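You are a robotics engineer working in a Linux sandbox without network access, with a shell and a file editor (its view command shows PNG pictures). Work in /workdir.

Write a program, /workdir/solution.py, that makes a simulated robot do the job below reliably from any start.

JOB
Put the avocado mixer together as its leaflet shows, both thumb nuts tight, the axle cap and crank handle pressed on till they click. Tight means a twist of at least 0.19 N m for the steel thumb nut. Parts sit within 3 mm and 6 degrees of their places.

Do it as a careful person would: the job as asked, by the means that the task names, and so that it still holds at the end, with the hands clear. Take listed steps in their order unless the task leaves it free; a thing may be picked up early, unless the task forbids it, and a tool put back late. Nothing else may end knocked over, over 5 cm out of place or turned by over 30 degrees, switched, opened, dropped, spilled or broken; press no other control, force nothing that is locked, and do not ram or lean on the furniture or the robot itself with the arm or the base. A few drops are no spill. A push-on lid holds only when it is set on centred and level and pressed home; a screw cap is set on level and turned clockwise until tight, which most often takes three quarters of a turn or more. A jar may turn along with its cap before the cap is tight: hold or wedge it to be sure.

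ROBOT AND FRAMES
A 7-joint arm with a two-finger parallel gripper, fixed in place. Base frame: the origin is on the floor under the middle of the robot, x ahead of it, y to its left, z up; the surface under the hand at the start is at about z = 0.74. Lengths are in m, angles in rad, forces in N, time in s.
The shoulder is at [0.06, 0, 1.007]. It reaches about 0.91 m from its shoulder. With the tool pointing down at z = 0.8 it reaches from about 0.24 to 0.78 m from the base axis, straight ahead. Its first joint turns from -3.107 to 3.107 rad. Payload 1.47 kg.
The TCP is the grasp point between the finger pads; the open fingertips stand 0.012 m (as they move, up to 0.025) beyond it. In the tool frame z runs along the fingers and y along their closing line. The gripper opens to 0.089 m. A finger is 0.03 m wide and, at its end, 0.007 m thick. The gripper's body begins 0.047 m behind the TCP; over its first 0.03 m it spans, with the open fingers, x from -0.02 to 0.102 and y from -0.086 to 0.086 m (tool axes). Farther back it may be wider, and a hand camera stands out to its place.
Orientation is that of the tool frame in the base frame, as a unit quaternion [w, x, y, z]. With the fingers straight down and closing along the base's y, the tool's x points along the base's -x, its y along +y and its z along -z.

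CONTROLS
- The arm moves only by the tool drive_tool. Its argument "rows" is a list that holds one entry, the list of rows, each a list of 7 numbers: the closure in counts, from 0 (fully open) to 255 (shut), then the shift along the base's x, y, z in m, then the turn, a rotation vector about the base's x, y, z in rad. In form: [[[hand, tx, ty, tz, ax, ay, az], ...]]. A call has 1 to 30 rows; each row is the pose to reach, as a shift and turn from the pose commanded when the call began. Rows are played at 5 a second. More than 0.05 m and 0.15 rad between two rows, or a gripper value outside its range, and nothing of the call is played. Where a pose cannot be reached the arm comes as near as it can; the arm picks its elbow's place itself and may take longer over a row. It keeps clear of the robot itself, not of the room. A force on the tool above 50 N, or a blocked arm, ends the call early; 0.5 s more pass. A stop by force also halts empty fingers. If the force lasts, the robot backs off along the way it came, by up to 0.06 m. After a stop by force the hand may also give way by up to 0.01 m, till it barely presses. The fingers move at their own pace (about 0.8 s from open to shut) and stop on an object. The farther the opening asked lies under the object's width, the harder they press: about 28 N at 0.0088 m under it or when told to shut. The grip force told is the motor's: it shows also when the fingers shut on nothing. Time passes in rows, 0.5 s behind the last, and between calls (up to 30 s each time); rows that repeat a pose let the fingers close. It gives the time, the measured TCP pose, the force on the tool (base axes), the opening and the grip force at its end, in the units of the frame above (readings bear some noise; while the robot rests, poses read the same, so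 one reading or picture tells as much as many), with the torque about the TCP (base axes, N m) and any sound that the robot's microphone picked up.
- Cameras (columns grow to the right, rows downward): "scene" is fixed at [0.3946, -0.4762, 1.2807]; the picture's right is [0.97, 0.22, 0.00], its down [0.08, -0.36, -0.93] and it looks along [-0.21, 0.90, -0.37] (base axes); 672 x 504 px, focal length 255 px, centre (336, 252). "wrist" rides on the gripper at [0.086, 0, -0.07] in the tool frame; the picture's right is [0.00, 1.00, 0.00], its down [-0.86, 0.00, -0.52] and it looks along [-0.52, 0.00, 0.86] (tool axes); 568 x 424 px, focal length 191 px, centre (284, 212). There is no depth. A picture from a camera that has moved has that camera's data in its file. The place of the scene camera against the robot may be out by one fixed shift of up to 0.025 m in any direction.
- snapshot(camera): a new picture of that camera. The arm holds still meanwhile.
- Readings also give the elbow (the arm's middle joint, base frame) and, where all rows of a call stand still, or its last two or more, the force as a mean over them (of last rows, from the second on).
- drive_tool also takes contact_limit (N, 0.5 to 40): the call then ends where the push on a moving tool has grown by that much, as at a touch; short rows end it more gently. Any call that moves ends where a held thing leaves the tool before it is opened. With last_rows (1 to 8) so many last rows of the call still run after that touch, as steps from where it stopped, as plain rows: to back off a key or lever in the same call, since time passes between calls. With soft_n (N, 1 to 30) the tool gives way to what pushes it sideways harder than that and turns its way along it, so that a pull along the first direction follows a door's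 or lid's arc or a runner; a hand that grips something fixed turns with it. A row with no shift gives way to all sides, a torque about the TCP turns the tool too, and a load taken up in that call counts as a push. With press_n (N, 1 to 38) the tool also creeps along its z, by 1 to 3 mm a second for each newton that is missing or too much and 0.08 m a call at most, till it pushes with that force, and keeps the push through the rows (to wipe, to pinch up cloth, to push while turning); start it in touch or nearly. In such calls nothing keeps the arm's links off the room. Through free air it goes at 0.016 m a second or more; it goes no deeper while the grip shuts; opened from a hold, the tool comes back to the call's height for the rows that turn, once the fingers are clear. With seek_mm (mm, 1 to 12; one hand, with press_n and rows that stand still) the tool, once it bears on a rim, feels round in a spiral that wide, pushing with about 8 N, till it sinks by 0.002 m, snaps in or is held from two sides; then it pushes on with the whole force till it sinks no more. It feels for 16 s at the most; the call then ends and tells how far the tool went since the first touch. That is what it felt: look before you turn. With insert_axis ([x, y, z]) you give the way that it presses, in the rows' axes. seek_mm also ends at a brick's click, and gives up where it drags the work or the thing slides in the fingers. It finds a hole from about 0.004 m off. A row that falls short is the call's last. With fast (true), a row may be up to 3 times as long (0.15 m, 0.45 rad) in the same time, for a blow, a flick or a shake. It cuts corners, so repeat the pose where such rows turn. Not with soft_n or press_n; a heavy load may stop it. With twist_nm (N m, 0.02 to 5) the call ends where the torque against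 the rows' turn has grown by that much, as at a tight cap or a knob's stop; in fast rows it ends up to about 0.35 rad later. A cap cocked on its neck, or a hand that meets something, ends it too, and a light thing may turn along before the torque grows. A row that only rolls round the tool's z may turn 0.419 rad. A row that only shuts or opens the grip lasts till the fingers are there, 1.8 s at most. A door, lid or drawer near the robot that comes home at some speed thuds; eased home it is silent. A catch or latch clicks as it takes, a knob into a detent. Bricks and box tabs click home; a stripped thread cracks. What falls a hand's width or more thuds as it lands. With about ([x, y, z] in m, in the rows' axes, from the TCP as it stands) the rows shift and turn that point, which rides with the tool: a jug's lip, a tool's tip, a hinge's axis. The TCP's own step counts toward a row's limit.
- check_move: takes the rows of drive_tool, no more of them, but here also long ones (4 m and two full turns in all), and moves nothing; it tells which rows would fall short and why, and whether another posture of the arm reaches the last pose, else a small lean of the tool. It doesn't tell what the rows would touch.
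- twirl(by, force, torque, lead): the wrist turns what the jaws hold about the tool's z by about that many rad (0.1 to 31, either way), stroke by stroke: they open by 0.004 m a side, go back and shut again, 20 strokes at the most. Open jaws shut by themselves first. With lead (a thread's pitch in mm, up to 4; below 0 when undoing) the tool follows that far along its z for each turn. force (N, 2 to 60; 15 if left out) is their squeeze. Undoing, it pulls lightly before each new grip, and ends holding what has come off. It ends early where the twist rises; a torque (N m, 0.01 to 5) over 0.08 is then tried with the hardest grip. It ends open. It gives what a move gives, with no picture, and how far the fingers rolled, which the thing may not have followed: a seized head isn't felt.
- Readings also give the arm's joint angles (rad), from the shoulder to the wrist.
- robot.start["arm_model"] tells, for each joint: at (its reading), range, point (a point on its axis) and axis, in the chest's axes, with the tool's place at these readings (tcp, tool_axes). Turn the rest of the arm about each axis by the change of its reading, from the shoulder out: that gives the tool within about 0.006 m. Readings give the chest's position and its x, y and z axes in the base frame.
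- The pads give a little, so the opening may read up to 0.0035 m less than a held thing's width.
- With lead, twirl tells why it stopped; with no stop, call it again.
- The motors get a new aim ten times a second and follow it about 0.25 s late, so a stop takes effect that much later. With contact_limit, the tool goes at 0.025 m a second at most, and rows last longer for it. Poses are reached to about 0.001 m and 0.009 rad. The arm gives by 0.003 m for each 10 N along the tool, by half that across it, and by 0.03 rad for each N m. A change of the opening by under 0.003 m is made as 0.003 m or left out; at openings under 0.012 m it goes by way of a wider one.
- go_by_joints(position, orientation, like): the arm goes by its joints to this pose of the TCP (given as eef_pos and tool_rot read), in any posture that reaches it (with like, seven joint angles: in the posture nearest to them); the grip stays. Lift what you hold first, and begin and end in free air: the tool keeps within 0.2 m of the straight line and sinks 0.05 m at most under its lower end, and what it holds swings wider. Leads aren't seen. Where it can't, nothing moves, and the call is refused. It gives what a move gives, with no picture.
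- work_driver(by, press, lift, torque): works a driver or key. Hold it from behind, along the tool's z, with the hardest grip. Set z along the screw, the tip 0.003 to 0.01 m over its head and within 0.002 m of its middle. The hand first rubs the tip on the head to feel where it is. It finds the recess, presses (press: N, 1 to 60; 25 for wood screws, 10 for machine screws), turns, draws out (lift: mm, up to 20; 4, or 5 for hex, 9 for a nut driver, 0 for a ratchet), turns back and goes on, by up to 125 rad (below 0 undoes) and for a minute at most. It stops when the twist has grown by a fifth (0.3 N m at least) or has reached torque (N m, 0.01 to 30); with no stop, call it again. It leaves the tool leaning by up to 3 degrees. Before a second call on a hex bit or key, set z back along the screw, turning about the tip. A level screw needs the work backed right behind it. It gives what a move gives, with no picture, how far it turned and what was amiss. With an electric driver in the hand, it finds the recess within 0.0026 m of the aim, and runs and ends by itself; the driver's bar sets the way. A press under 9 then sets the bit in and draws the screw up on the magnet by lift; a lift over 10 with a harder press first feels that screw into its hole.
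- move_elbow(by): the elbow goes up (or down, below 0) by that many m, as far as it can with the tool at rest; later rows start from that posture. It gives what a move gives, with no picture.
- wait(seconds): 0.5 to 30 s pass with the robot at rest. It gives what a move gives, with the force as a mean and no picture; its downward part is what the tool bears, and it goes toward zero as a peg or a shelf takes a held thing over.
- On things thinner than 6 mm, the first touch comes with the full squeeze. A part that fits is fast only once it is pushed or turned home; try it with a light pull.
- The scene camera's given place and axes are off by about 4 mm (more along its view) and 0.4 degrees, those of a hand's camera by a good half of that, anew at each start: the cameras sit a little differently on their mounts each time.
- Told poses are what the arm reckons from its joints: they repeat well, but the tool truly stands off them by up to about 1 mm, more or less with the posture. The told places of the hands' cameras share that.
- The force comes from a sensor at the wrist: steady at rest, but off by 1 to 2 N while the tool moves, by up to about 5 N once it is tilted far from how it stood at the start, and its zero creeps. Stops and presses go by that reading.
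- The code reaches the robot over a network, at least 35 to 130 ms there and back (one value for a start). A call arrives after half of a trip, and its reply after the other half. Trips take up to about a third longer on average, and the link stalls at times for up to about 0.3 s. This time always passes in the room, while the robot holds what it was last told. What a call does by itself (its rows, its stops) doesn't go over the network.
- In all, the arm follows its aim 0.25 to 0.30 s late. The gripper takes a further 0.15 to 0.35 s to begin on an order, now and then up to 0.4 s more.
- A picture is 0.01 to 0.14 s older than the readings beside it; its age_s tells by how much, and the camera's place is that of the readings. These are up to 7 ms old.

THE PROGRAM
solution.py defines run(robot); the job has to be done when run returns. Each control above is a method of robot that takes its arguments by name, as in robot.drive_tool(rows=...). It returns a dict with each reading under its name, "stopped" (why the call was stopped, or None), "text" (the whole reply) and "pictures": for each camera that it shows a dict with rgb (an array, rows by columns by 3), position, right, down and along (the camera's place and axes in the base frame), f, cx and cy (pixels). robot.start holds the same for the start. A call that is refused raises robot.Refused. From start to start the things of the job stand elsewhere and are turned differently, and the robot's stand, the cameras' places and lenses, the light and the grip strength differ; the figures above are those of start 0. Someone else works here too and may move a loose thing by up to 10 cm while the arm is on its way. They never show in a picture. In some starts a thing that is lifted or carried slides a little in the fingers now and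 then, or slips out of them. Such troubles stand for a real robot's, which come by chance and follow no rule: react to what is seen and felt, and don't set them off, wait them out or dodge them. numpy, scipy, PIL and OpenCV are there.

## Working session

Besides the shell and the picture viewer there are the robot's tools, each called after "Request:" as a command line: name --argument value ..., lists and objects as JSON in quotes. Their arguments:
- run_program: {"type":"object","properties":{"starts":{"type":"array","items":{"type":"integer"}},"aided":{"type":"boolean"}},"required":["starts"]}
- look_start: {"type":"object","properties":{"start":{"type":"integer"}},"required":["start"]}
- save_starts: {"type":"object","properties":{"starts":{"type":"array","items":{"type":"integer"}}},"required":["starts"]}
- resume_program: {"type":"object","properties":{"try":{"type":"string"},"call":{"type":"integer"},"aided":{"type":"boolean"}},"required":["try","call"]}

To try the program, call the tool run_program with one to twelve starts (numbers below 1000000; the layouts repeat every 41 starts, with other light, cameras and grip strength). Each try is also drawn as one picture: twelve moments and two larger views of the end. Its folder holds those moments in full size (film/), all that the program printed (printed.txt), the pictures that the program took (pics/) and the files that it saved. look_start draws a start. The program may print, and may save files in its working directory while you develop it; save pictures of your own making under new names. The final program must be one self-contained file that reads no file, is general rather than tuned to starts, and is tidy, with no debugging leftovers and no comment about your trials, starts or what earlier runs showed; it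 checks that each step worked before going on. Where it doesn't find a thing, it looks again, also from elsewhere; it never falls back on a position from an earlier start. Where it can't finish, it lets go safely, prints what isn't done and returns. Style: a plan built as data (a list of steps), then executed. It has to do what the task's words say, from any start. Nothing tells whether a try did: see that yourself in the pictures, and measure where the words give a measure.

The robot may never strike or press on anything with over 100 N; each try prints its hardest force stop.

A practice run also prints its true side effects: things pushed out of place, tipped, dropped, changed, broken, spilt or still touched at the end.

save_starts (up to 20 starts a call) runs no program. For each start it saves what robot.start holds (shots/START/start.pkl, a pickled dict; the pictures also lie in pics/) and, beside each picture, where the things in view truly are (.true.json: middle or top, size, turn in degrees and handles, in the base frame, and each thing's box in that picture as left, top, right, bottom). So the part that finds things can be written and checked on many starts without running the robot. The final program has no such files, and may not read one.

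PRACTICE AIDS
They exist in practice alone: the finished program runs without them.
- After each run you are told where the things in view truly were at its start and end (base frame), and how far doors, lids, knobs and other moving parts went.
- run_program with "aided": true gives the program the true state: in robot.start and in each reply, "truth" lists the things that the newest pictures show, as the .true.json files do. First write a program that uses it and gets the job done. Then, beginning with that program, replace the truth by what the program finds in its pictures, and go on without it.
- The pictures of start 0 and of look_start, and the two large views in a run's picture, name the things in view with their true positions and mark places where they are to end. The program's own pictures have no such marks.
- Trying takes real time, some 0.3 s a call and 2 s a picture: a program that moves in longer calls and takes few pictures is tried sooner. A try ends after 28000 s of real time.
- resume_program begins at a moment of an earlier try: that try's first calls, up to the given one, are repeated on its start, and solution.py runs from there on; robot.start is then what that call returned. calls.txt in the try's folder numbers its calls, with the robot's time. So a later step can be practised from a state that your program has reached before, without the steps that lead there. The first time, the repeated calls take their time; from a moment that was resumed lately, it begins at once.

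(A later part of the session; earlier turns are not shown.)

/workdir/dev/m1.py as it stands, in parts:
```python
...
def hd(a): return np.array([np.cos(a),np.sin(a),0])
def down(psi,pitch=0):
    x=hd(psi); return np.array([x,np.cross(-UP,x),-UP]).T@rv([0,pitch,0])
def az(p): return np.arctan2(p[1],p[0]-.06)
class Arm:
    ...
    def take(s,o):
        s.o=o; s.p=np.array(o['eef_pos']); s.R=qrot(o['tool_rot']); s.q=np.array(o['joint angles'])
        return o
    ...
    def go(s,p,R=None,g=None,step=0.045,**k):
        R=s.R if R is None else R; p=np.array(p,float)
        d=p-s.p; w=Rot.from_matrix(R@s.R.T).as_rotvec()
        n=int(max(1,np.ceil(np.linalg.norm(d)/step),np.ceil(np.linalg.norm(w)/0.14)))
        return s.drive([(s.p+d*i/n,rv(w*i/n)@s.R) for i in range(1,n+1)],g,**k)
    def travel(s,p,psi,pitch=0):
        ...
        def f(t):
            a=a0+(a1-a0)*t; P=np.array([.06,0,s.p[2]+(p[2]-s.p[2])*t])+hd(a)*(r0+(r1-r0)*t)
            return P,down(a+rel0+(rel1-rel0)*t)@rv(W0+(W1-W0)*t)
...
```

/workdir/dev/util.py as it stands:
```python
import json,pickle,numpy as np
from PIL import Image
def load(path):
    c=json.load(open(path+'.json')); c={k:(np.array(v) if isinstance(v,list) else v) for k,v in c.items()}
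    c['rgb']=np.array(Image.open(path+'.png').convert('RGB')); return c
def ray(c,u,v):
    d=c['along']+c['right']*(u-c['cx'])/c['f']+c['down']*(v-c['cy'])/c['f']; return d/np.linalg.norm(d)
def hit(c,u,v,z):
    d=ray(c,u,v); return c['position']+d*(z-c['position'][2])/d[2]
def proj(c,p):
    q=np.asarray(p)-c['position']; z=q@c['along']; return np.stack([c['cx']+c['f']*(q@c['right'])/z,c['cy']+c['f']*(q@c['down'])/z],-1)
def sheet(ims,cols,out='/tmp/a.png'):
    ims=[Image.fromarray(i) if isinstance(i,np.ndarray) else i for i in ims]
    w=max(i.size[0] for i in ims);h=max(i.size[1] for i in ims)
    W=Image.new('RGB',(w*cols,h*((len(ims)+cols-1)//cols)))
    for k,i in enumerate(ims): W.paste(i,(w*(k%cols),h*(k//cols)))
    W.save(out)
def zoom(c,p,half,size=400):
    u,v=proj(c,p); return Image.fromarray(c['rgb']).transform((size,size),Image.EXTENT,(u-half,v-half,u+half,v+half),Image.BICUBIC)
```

View /tmp/a.png

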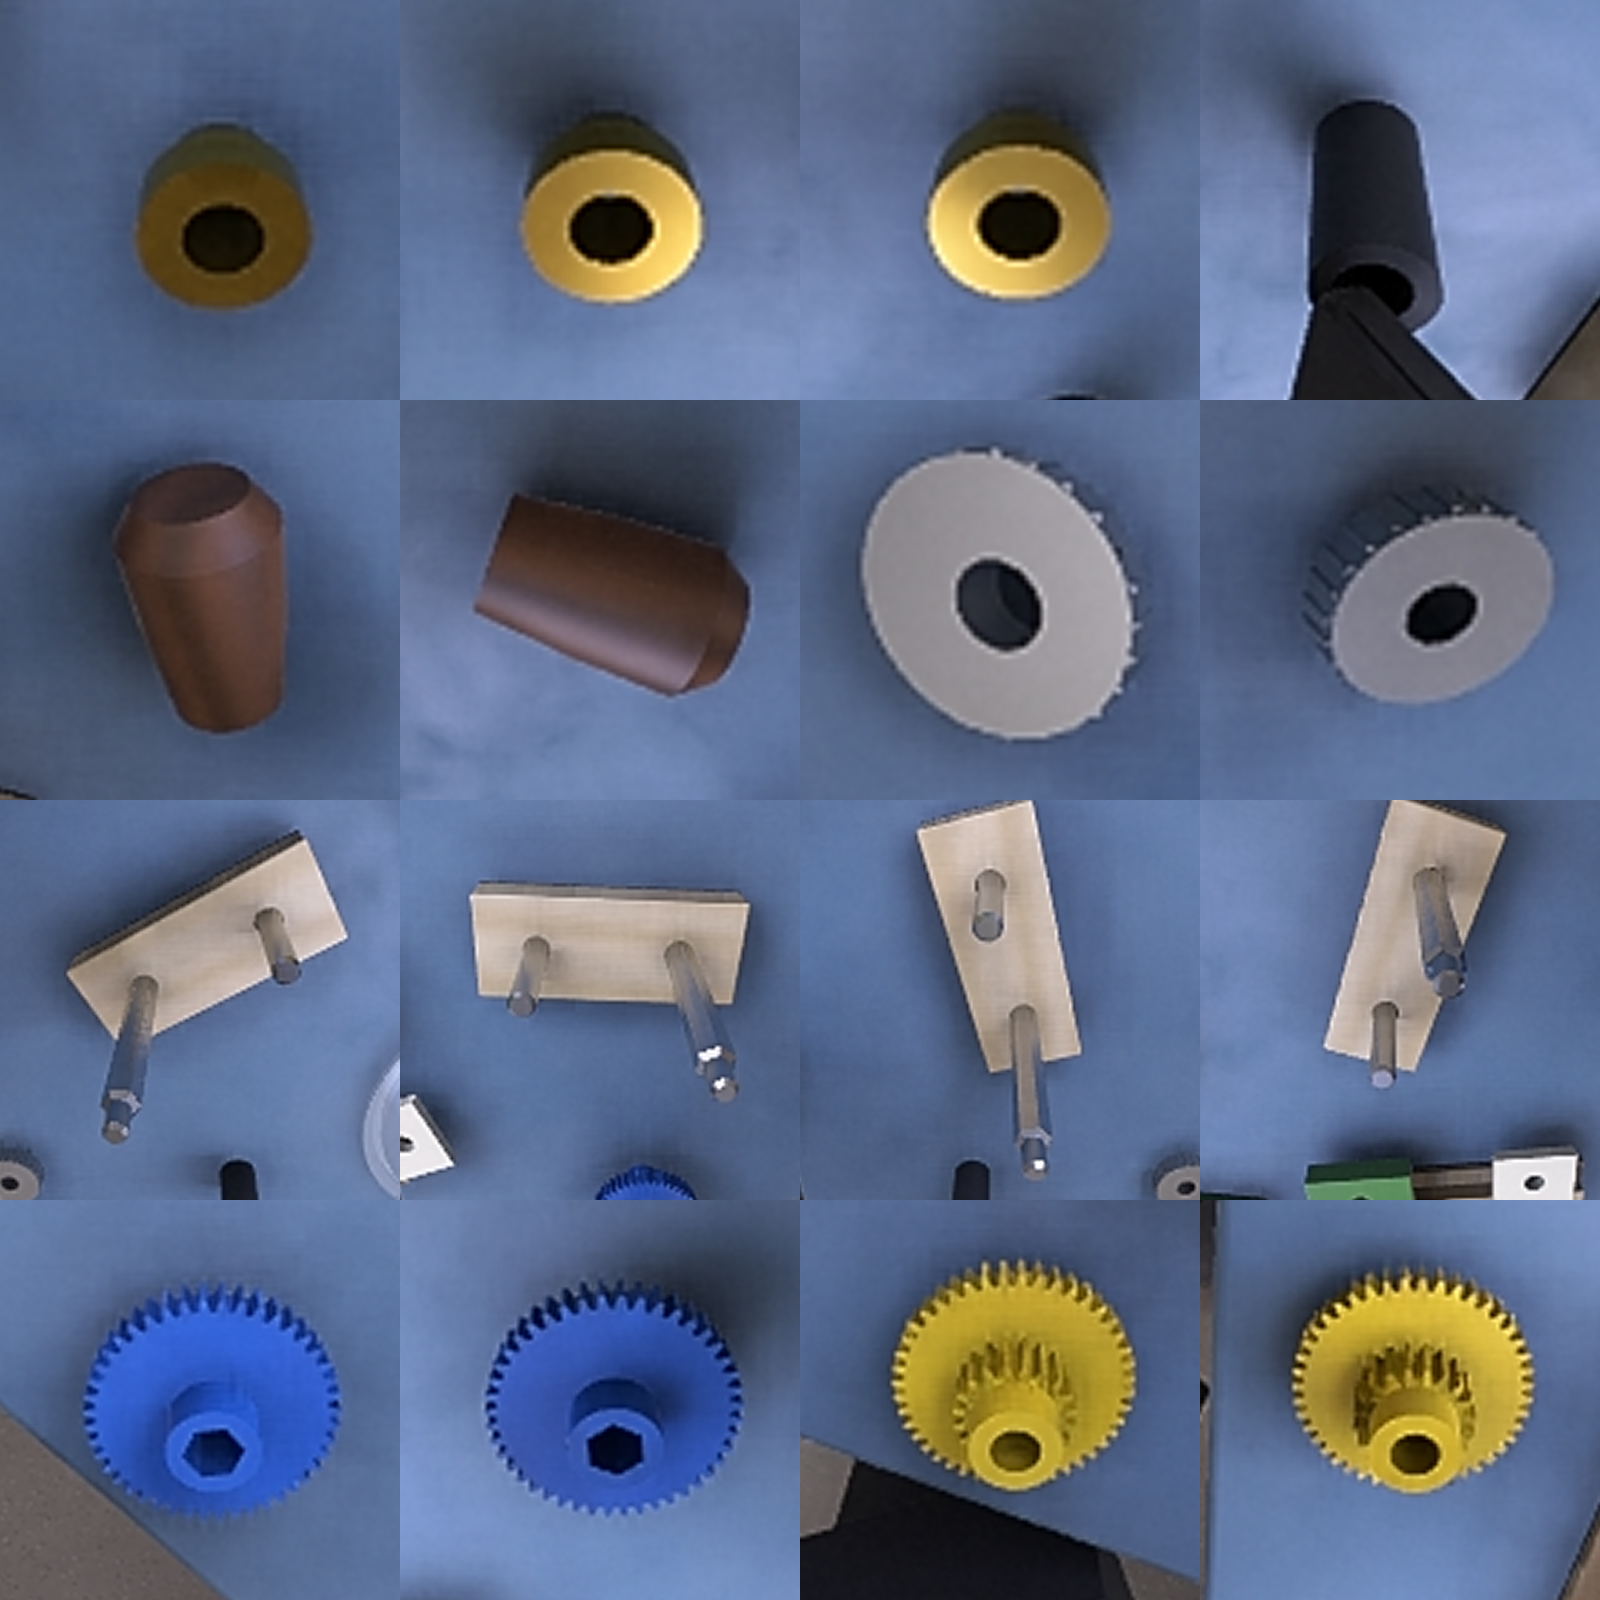

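```bash
cd /workdir/dev; python3 -c "
from util import *
import glob
fs=sorted(glob.glob('../runs/006_start0/pics/*wrist.png'))[1:]
C=[load(f[:-4]) for f in fs]
Z=[]
for i in (15,16,17,18): Z.append(zoom(C[i],(-0.043,0.499,.755),85))
for i in (19,20,21,22): Z.append(zoom(C[i],(0.108,0.57,.85),85))
for i in (23,24): Z.append(zoom(C[i],(0.175,0.646,.75),35))
for i in (11,): Z.append(zoom(C[i],(0.249,0.202,.747),35))
Z.append(zoom(C[26],(0.3,0.689,.78),130))
for i in (28,29,30,31): Z.append(zoom(C[i],(0.415,0.445,.80),200))
sheet(Z,4)
"
```

```text
(no output)
```

View /tmp/a.png

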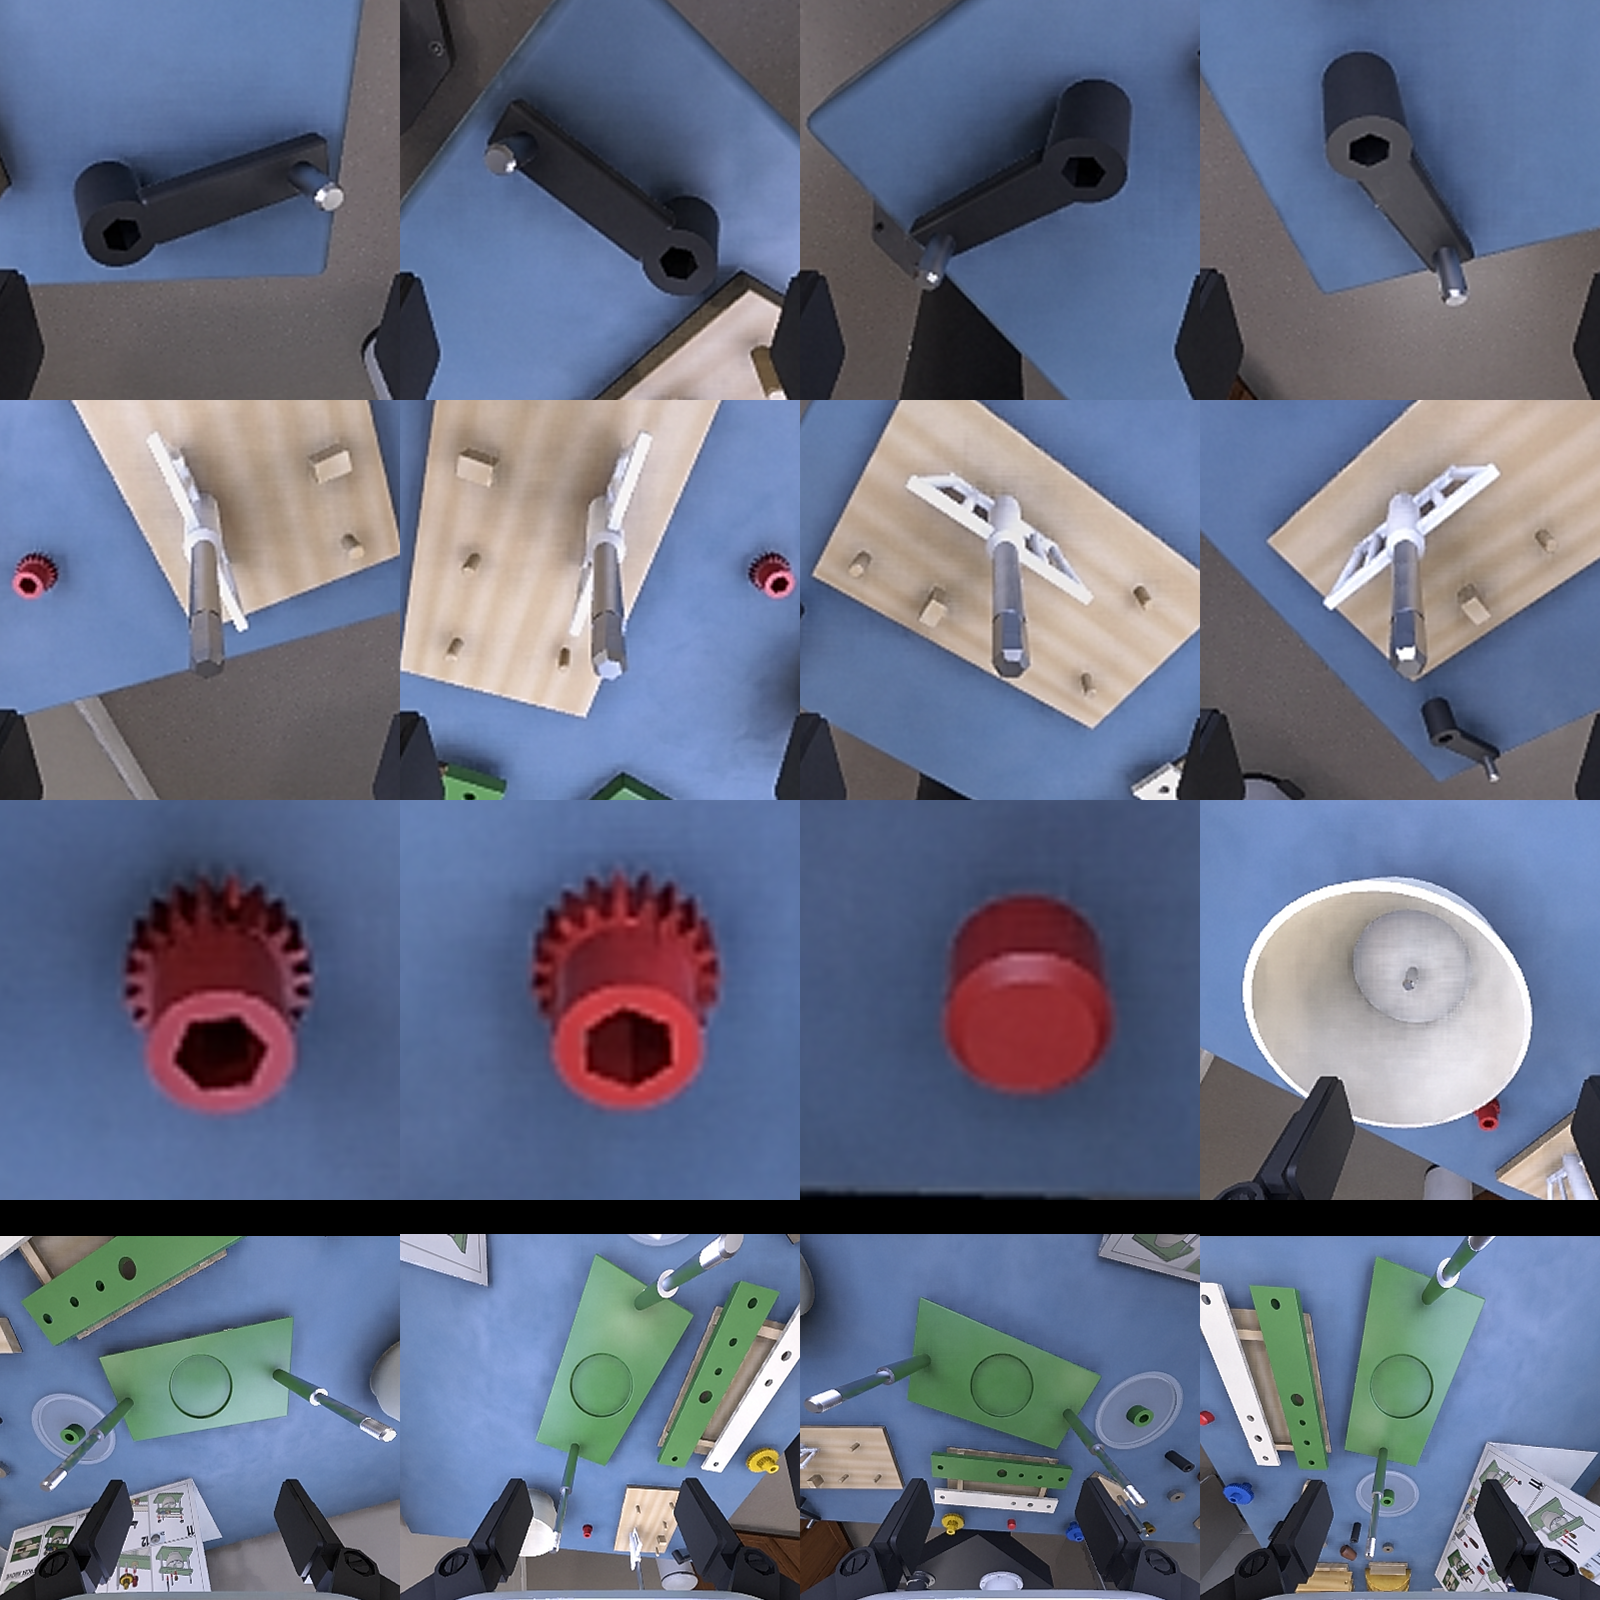

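```bash
cd /workdir; cat dev/m1.py - > solution.py <<'E'
import time
def run(robot):
    a=Arm(robot)
    p=np.array([0.36,0.19,0.86]); psi=az(p)+1.5
    a.travel([*p[:2],1.0],psi); a.go(p,down(psi))
    p0=a.p.copy(); C=np.zeros(3)
    def st(d,n=1,hold=0,**k):
        nonlocal C
        d=np.array(d,float)/1000; rows=[[a.g,*(d*(i+1)/n),0,0,0] for i in range(n)]; rows+=[rows[-1]]*hold
        a.take(robot.drive_tool(rows=[rows],**k)); C=C+d
        print('cmd',(C*1000).round(1),'err',((a.p-p0-C)*1000).round(1),a.q,a.o['time_s'])
    for i in range(12): st([.2,0,0])
    print('back')
    for i in range(8): st([-.3,0,0])
    print('updown')
    for i in range(3): st([0,0,10]); st([0,0,-10])
    print('slow')
    for i in range(2): st([0,0,10],10); st([0,0,-10],10)
    print('hold')
    for i in range(2): st([0,0,10],1,8); st([0,0,-10],1,8)
    print('contact')
    for i in range(2): st([0,0,10],contact_limit=5); st([0,0,-10],contact_limit=5)
    print('z steps')
    for i in range(8): st([0,0,-2])
    print('wait'); a.take(robot.wait(seconds=3)); print(((a.p-p0-C)*1000).round(1),a.o['wrist_force'])
    print('soft')
    for i in range(2): st([0,0,10],soft_n=3); st([0,0,-10],soft_n=3)
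    for g in (0,100,200,255):
        a.go([0.33,0.17,.785],down(psi),g=g)
        o=a.go([0.33,0.17,.74],contact_limit=4,step=0.005); print(g,o['gripper_width'],a.p,o['wrist_force'],o['stopped'])
        o=a.take(robot.wait(seconds=1)); print(a.p,o['wrist_force'])
        if g==0: print(o['text'])
        a.take(robot.drive_tool(rows=[[[g,0,0,0.01,0,0,0]]])); print(a.p)
        a.go(a.p+[0,0,.02])
    a.go([*a.p[:2],1.0],g=0)
    post=np.array([0.415,0.445,0.9])-0.1*hd(np.radians(-59))
    psi=np.radians(-59+180)
    a.travel([*post[:2],1.0],psi); a.go([*post[:2],0.885],down(psi)); a.go(a.p,g=255); a.go(a.p); print(a.o['gripper_width'],a.o['wrist_force'])
    for i in range(4):
        a.go(a.p+0.02*hd(np.radians(115)),step=0.004); print(a.p,a.o['wrist_force'],a.o['ft_torque'])
    a.go(a.p,g=0); a.go(a.p+[0,0,.12])
E
```

```text
(no output)
```

Request:
run_program --starts '[0]'

```text
start 0: the program ran to its end; ended at 107 s after 84 calls; force stops 0; side effects: none; picture: runs/007_start0/film.png
truly, at the start (base frame, m): mixer stand middle [0.415, 0.445, 0.831], turned -59.0 degrees; mixer bowl middle [0.3, 0.689, 0.778], turned 84.0 degrees; splash guard middle [0.546, 0.288, 0.751], turned -46.0 degrees; mashing paddle middle [0.108, 0.57, 0.82], turned -39.0 degrees; gear deck middle [0.331, 0.338, 0.761], turned -46.0 degrees; top plate middle [0.277, 0.287, 0.758], turned -46.0 degrees; short axle middle [0.444, 0.193, 0.772], turned -69.0 degrees; crank axle middle [0.462, 0.149, 0.791], turned -69.0 degrees; brass bushing middle [0.477, 0.007, 0.749], turned -86.0 degrees; double gear middle [0.164, 0.292, 0.758], turned -137.0 degrees; drive gear middle [0.352, 0.108, 0.758], turned 41.0 degrees; spacer sleeve middle [0.452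, 0.055, 0.759], turned -12.0 degrees; spacer sleeve middle [0.568, 0.172, 0.759], turned 130.0 degrees; crank arm middle [-0.043, 0.499, 0.755], turned -127.0 degrees; steel thumb nut middle [0.667, 0.169, 0.747], turned -121.0 degrees; steel thumb nut middle [0.549, 0.071, 0.747], turned -136.0 degrees
truly, at the end (base frame, m): mixer stand middle [0.379, 0.507, 0.831], turned -64.0 degrees; mixer bowl middle [0.3, 0.689, 0.778], turned 84.0 degrees; splash guard middle [0.546, 0.288, 0.751], turned -46.0 degrees; mashing paddle middle [0.108, 0.57, 0.82], turned -39.0 degrees; gear deck middle [0.331, 0.339, 0.761], turned -46.0 degrees; top plate middle [0.277, 0.29, 0.758], turned -48.0 degrees; short axle middle [0.444, 0.193, 0.772], turned -69.0 degrees; crank axle middle [0.462, 0.149, 0.791], turned -69.0 degrees; brass bushing middle [0.477, 0.007, 0.749], turned -86.0 degrees; small gear middle [0.175, 0.646, 0.75], turned 175.0 degrees; double gear middle [0.164, 0.292, 0.758], turned -137.0 degrees; drive gear middle [0.352, 0.108, 0.758], turned 41.0 degrees; spacer sleeve middle [0.452, 0.055, 0.759], turned -12.0 degrees; spacer sleeve middle [0.568, 0.172, 0.759], turned 130.0 degrees; crank arm middle [-0.043, 0.499, 0.755], turned -127.0 degrees; steel thumb nut middle [0.667, 0.169, 0.747], turned -121.0 degrees
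.319 -0.92   2.602 -0.365  0.768 -1.223] 61.6
cmd [  0.   0. -16.] err [-0.4 -0.9 -0.4] [ 1.484 -0.284 -0.941  2.613 -0.347  0.728 -1.239] 62.4
STOP stopped in row 9: the force on the tool changed by as much as was asked; the commanded pose now lies on the row's line, as far along as the tool got []
0 0.0888 [0.3298 0.1711 0.7523] [0.3, -0.9, 2.3] stopped in row 9: the force on the tool changed by as much as was asked; the commanded pose now lies on the row's line, as far along as the tool got
[0.3298 0.1702 0.7524] [0.3, 0.0, 0.2]
time_s: 67.5
eef_pos: [0.3298, 0.1702, 0.7524]
tool_rot: [0.0, 0.513, 0.858, 0.001]
wrist_force: [0.3, 0.0, 0.2]
mean force: [0.17, 0.05, 0.68]
ft_torque: [0.03, 0.09, -0.03]
gripper_width: 0.0888
gripper_force: 0.2
joint angles: [1.634, 0.051, -1.04, 2.789, 0.138, 0.328, -1.6]
elbow: [0.1031, 0.0441, 1.2981]
chest position: [-0.0, -0.0, 1.0072]
chest axes: [[1.0, 0.0, 0.0], [0.0, 1.0, 0.0], [0.0, 0.0, 1.0]]
[0.3305 0.1702 0.762 ]
STOP stopped in row 7: the force on the tool changed by as much as was asked; the commanded pose now lies on the row's line, as far along as the tool got []
100 0.054 [0.331  0.1697 0.762 ] [0.8, -1.8, 6.3] stopped in row 7: the force on the tool changed by as much as was asked; the commanded pose now lies on the row's line, as far along as the tool got
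[0.3306 0.1696 0.7621] [1.3, -2.4, 3.8]
[0.3288 0.17   0.7718]
STOP stopped in row 6: the force on the tool changed by as much as was asked; the commanded pose now lies on the row's line, as far along as the tool got []
200 0.0189 [0.33   0.1705 0.7655] [0.3, 0.2, 1.1] stopped in row 6: the force on the tool changed by as much as was asked; the commanded pose now lies on the row's line, as far along as the tool got
[0.3301 0.1704 0.7656] [0.3, -0.1, -0.2]
[0.3302 0.1703 0.7747]
STOP stopped in row 6: the force on the tool changed by as much as was asked; the commanded pose now lies on the row's line, as far along as the tool got []
255 0.0 [0.3293 0.1701 0.7643] [-0.2, -0.6, 1.8] stopped in row 6: the force on the tool changed by as much as was asked; the commanded pose now lies on the row's line, as far along as the tool got
[0.3294 0.1693 0.7645] [-0.1, 0.1, -0.3]
[0.3298 0.1702 0.7741]
0.0076 [0.1, 0.2, 0.8]
[0.3591 0.5432 0.885 ] [2.6, -8.5, 1.9] [-0.11, -0.1, -0.05]
[0.3513 0.5611 0.8844] [3.8, -7.7, 0.7] [-0.21, -0.09, 0.02]
[0.3433 0.5795 0.8839] [3.6, -7.9, 0.9] [-0.19, -0.07, -0.01]
[0.3343 0.5983 0.8835] [3.2, -7.4, 1.7] [-0.18, -0.23, -0.05]
```

```bash
cd /workdir; cut -c1-170 $(ls -d runs/* | tail -1)/printed.txt | head -56
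```

```text
cmd [0.2 0.  0. ] err [-0.4 -0.7 -0.2] [ 1.463 -0.339 -0.908  2.594 -0.374  0.794 -1.215] 6.0
cmd [0.4 0.  0. ] err [-0.7 -0.6 -0.2] [ 1.463 -0.339 -0.908  2.594 -0.374  0.794 -1.215] 6.8
cmd [0.6 0.  0. ] err [-0.8 -0.6 -0.2] [ 1.463 -0.339 -0.908  2.594 -0.374  0.794 -1.215] 7.5
cmd [0.8 0.  0. ] err [-1.1 -0.6 -0.2] [ 1.463 -0.339 -0.908  2.594 -0.374  0.794 -1.215] 8.3
cmd [1. 0. 0.] err [-0.1 -0.5  0. ] [ 1.464 -0.335 -0.911  2.59  -0.37   0.794 -1.218] 9.1
cmd [1.2 0.  0. ] err [-0.4 -0.5  0. ] [ 1.464 -0.335 -0.911  2.59  -0.37   0.794 -1.218] 9.9
cmd [1.4 0.  0. ] err [-0.6 -0.5  0. ] [ 1.464 -0.335 -0.911  2.59  -0.37   0.794 -1.218] 10.6
cmd [1.6 0.  0. ] err [-0.8 -0.5  0. ] [ 1.464 -0.335 -0.911  2.59  -0.37   0.794 -1.218] 11.4
cmd [1.8 0.  0. ] err [-1.  -0.5  0. ] [ 1.464 -0.335 -0.911  2.59  -0.37   0.794 -1.218] 12.2
cmd [2. 0. 0.] err [-0.2 -0.3 -0.1] [ 1.466 -0.33  -0.913  2.587 -0.367  0.792 -1.222] 13.0
cmd [2.2 0.  0. ] err [-0.5 -0.4 -0.2] [ 1.466 -0.33  -0.913  2.588 -0.367  0.792 -1.222] 13.8
cmd [2.4 0.  0. ] err [-0.7 -0.4 -0.2] [ 1.466 -0.33  -0.913  2.588 -0.367  0.792 -1.222] 14.6
back
cmd [2.1 0.  0. ] err [-0.4 -0.4 -0.2] [ 1.466 -0.33  -0.913  2.588 -0.367  0.792 -1.222] 15.3
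cmd [1.8 0.  0. ] err [-0.1 -0.4 -0.2] [ 1.466 -0.33  -0.913  2.588 -0.367  0.792 -1.222] 16.1
cmd [1.5 0.  0. ] err [-0.7 -0.6 -0.3] [ 1.464 -0.335 -0.909  2.592 -0.37   0.794 -1.218] 16.9
cmd [1.2 0.  0. ] err [-0.4 -0.4 -0.2] [ 1.464 -0.335 -0.911  2.59  -0.37   0.794 -1.218] 17.7
cmd [0.9 0.  0. ] err [-0.1 -0.4 -0.2] [ 1.464 -0.335 -0.911  2.59  -0.37   0.794 -1.218] 18.5
cmd [0.6 0.  0. ] err [ 0.2 -0.4 -0.2] [ 1.464 -0.335 -0.911  2.59  -0.37   0.794 -1.218] 19.2
cmd [0.3 0.  0. ] err [-0.3 -0.8 -0.3] [ 1.461 -0.339 -0.908  2.594 -0.372  0.794 -1.215] 20.0
cmd [0. 0. 0.] err [ 0.1 -0.8 -0.2] [ 1.461 -0.339 -0.908  2.594 -0.372  0.794 -1.215] 20.8
updown
cmd [ 0.  0. 10.] err [-0.3 -0.7  0.2] [ 1.445 -0.368 -0.883  2.581 -0.382  0.834 -1.204] 21.6
cmd [0. 0. 0.] err [-0.2 -0.9  0. ] [ 1.457 -0.337 -0.902  2.594 -0.368  0.796 -1.218] 22.4
cmd [ 0.  0. 10.] err [ 0.1 -0.8  0.6] [ 1.466 -0.377 -0.904  2.58  -0.396  0.84  -1.194] 23.1
cmd [0. 0. 0.] err [-0.8 -1.  -0.2] [ 1.477 -0.347 -0.923  2.594 -0.386  0.799 -1.204] 23.9
cmd [ 0.  0. 10.] err [-0.3 -0.7 -0.1] [ 1.463 -0.374 -0.899  2.581 -0.393  0.836 -1.196] 24.7
cmd [0. 0. 0.] err [-0.4 -0.9 -0.2] [ 1.475 -0.342 -0.92   2.594 -0.38   0.798 -1.21 ] 25.5
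slow
cmd [ 0.  0. 10.] err [ 0.1 -0.9  0.1] [ 1.459 -0.372 -0.897  2.58  -0.389  0.836 -1.201] 28.1
cmd [0. 0. 0.] err [-0.2 -0.9  0. ] [ 1.47  -0.342 -0.915  2.594 -0.379  0.798 -1.211] 30.7
cmd [ 0.  0. 10.] err [-0.3 -1.3 -0.1] [ 1.454 -0.372 -0.892  2.581 -0.387  0.836 -1.201] 33.2
cmd [0. 0. 0.] err [-0.2 -1.5  0.1] [ 1.463 -0.342 -0.909  2.594 -0.377  0.798 -1.213] 35.8
hold
cmd [ 0.  0. 10.] err [-0.  -1.1  0. ] [ 1.45  -0.368 -0.888  2.581 -0.384  0.834 -1.204] 38.2
cmd [0. 0. 0.] err [-0.  -1.1  0. ] [ 1.459 -0.339 -0.908  2.594 -0.374  0.794 -1.216] 40.6
cmd [ 0.  0. 10.] err [-0.1 -1.1 -0.1] [ 1.468 -0.377 -0.906  2.58  -0.396  0.84  -1.194] 43.0
cmd [0. 0. 0.] err [ 0.1 -0.9  0.1] [ 1.478 -0.346 -0.925  2.594 -0.386  0.798 -1.206] 45.6
contact
cmd [ 0.  0. 10.] err [ 0.1 -1.2  0.2] [ 1.463 -0.375 -0.901  2.581 -0.394  0.838 -1.196] 46.5
cmd [0. 0. 0.] err [-0.4 -1.2  0. ] [ 1.473 -0.346 -0.92   2.594 -0.384  0.799 -1.208] 47.5
cmd [ 0.  0. 10.] err [-0.1 -1.2  0.5] [ 1.459 -0.375 -0.897  2.58  -0.393  0.838 -1.199] 48.5
cmd [0. 0. 0.] err [-0.4 -1.  -0.6] [ 1.471 -0.34  -0.918  2.594 -0.379  0.796 -1.211] 49.5
z steps
cmd [ 0.  0. -2.] err [-0.4 -1.3  0.3] [ 1.471 -0.339 -0.92   2.595 -0.379  0.791 -1.213] 50.3
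cmd [ 0.  0. -4.] err [-0.  -1.  -0.2] [ 1.475 -0.33  -0.925  2.599 -0.374  0.78  -1.216] 51.0
cmd [ 0.  0. -6.] err [-0.3 -0.9 -0.4] [ 1.478 -0.323 -0.929  2.601 -0.37   0.771 -1.218] 51.8
cmd [ 0.  0. -8.] err [-0.2 -1.3 -0.3] [ 1.48  -0.316 -0.934  2.604 -0.368  0.763 -1.222] 52.6
cmd [  0.   0. -10.] err [-0.1 -1.1 -0.5] [ 1.482 -0.311 -0.937  2.608 -0.365  0.754 -1.225] 53.4
cmd [  0.   0. -12.] err [-0.  -1.1 -0.5] [ 1.485 -0.304 -0.941  2.609 -0.361  0.745 -1.229] 54.2
cmd [  0.   0. -14.] err [-0.2 -1.2 -0.1] [ 1.489 -0.297 -0.946  2.611 -0.356  0.738 -1.232] 55.0
cmd [  0.   0. -16.] err [-0.3 -1.2  0.3] [ 1.491 -0.291 -0.948  2.613 -0.354  0.731 -1.234] 55.7
wait
[-0.2 -1.2  0.4] [-0.2, 0.0, 0.3]
soft
cmd [ 0.  0. -6.] err [ 0.1 -1.1 -0.1] [ 1.473 -0.321 -0.925  2.602 -0.368  0.77  -1.222] 60.1
```

```bash
cd /workdir
cat dev/m1.py - > solution.py <<'E'
def run(robot):
    a=Arm(robot)
    p=np.array([0.345,-0.25,1.12]); 
    for psi,g in ((0.22,0),(0.22-np.pi/2,0),(0.22-np.pi/2,130),(0.22-np.pi/2,215)):
        a.travel(p,psi); a.go(p,down(psi),g=g); a.go(p,down(psi)); robot.snapshot(camera='scene'); print(a.p,a.o['tool_rot'],a.o['gripper_width'])
E
```

```text
(no output)
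```

Request:
run_program --starts '[0]'

```text
start 0: the program ran to its end; ended at 17 s after 16 calls; force stops 0; side effects: none; picture: runs/008_start0/film.png
truly, at the start (base frame, m): mixer stand middle [0.415, 0.445, 0.831], turned -59.0 degrees; mixer bowl middle [0.3, 0.689, 0.778], turned 84.0 degrees; splash guard middle [0.546, 0.288, 0.751], turned -46.0 degrees; mashing paddle middle [0.108, 0.57, 0.82], turned -39.0 degrees; gear deck middle [0.331, 0.338, 0.761], turned -46.0 degrees; top plate middle [0.277, 0.287, 0.758], turned -46.0 degrees; short axle middle [0.444, 0.193, 0.772], turned -69.0 degrees; crank axle middle [0.462, 0.149, 0.791], turned -69.0 degrees; brass bushing middle [0.477, 0.007, 0.749], turned -86.0 degrees; double gear middle [0.164, 0.292, 0.758], turned -137.0 degrees; drive gear middle [0.352, 0.108, 0.758], turned 41.0 degrees; spacer sleeve middle [0.452, 0.055, 0.759], turned -12.0 degrees; spacer sleeve middle [0.568, 0.172, 0.759], turned 130.0 degrees; crank arm middle [-0.043, 0.499, 0.755], turned -127.0 degrees; steel thumb nut middle [0.667, 0.169, 0.747], turned -121.0 degrees; steel thumb nut middle [0.549, 0.071, 0.747], turned -136.0 degrees
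truly, at the end (base frame, m): mixer stand middle [0.415, 0.445, 0.831], turned -59.0 degrees; splash guard middle [0.546, 0.288, 0.751], turned -46.0 degrees; mashing paddle middle [0.108, 0.57, 0.82], turned -39.0 degrees; gear deck middle [0.331, 0.338, 0.761], turned -46.0 degrees; top plate middle [0.277, 0.287, 0.758], turned -46.0 degrees; short axle middle [0.444, 0.193, 0.772], turned -69.0 degrees; crank axle middle [0.462, 0.149, 0.791], turned -69.0 degrees; brass bushing middle [0.477, 0.007, 0.749], turned -86.0 degrees; double gear middle [0.164, 0.292, 0.758], turned -137.0 degrees; drive gear middle [0.352, 0.108, 0.758], turned 41.0 degrees; spacer sleeve middle [0.452, 0.055, 0.759], turned -12.0 degrees; spacer sleeve middle [0.568, 0.172, 0.759], turned 130.0 degrees; steel thumb nut middle [0.667, 0.169, 0.747], turned -121.0 degrees; steel thumb nut middle [0.549, 0.071, 0.747], turned -136.0 degrees; axle cap middle [0.249, 0.202, 0.747], turned -19.0 degrees; crank handle middle [0.613, 0.09, 0.752], turned -12.0 degrees
[ 0.3459 -0.2507  1.1201] [0.0, 0.994, 0.109, -0.001] 0.0888
[ 0.3458 -0.2506  1.1201] [0.001, 0.78, -0.625, 0.0] 0.0888
[ 0.3455 -0.2505  1.1195] [0.001, 0.78, -0.625, 0.0] 0.0432
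[ 0.345  -0.2494  1.1204] [0.001, 0.78, -0.625, 0.0] 0.014
```

```bash
cd /workdir/dev; python3 -c "
from util import *
from m1 import *
import glob,cv2
fs=sorted(glob.glob(sorted(glob.glob('../runs/*'))[-1]+'/pics/*scene.png'))[1:]
Z=[]
p=np.array([0.345,-0.25,1.12])
for i,f in enumerate(fs):
    c=load(f[:-4]); R=down(0.22 if i==0 else 0.22-np.pi/2)
    e=R[:,0] if i==0 else -R[:,1]
    u,v=np.meshgrid(np.arange(-120,130,.5),np.arange(-260,40,.5))
    q=proj(c,p+u[...,None]*e/1000+v[...,None]*R[:,2]/1000).astype(np.float32)
    im=cv2.remap(c['rgb'],q[...,0]-.5,q[...,1]-.5,cv2.INTER_CUBIC)
    im=(255*(im/255.)**.6).astype(np.uint8)
    for k in range(-120,130,20): im[::4,(k+120)*2]=(255,0,0) if k else (0,255,0)
    for k in range(-260,40,20): im[(k+260)*2,::4]=(255,0,0) if k else (0,255,0)
    Z.append(im)
sheet(Z,4)
"
```

```text
(no output)
```

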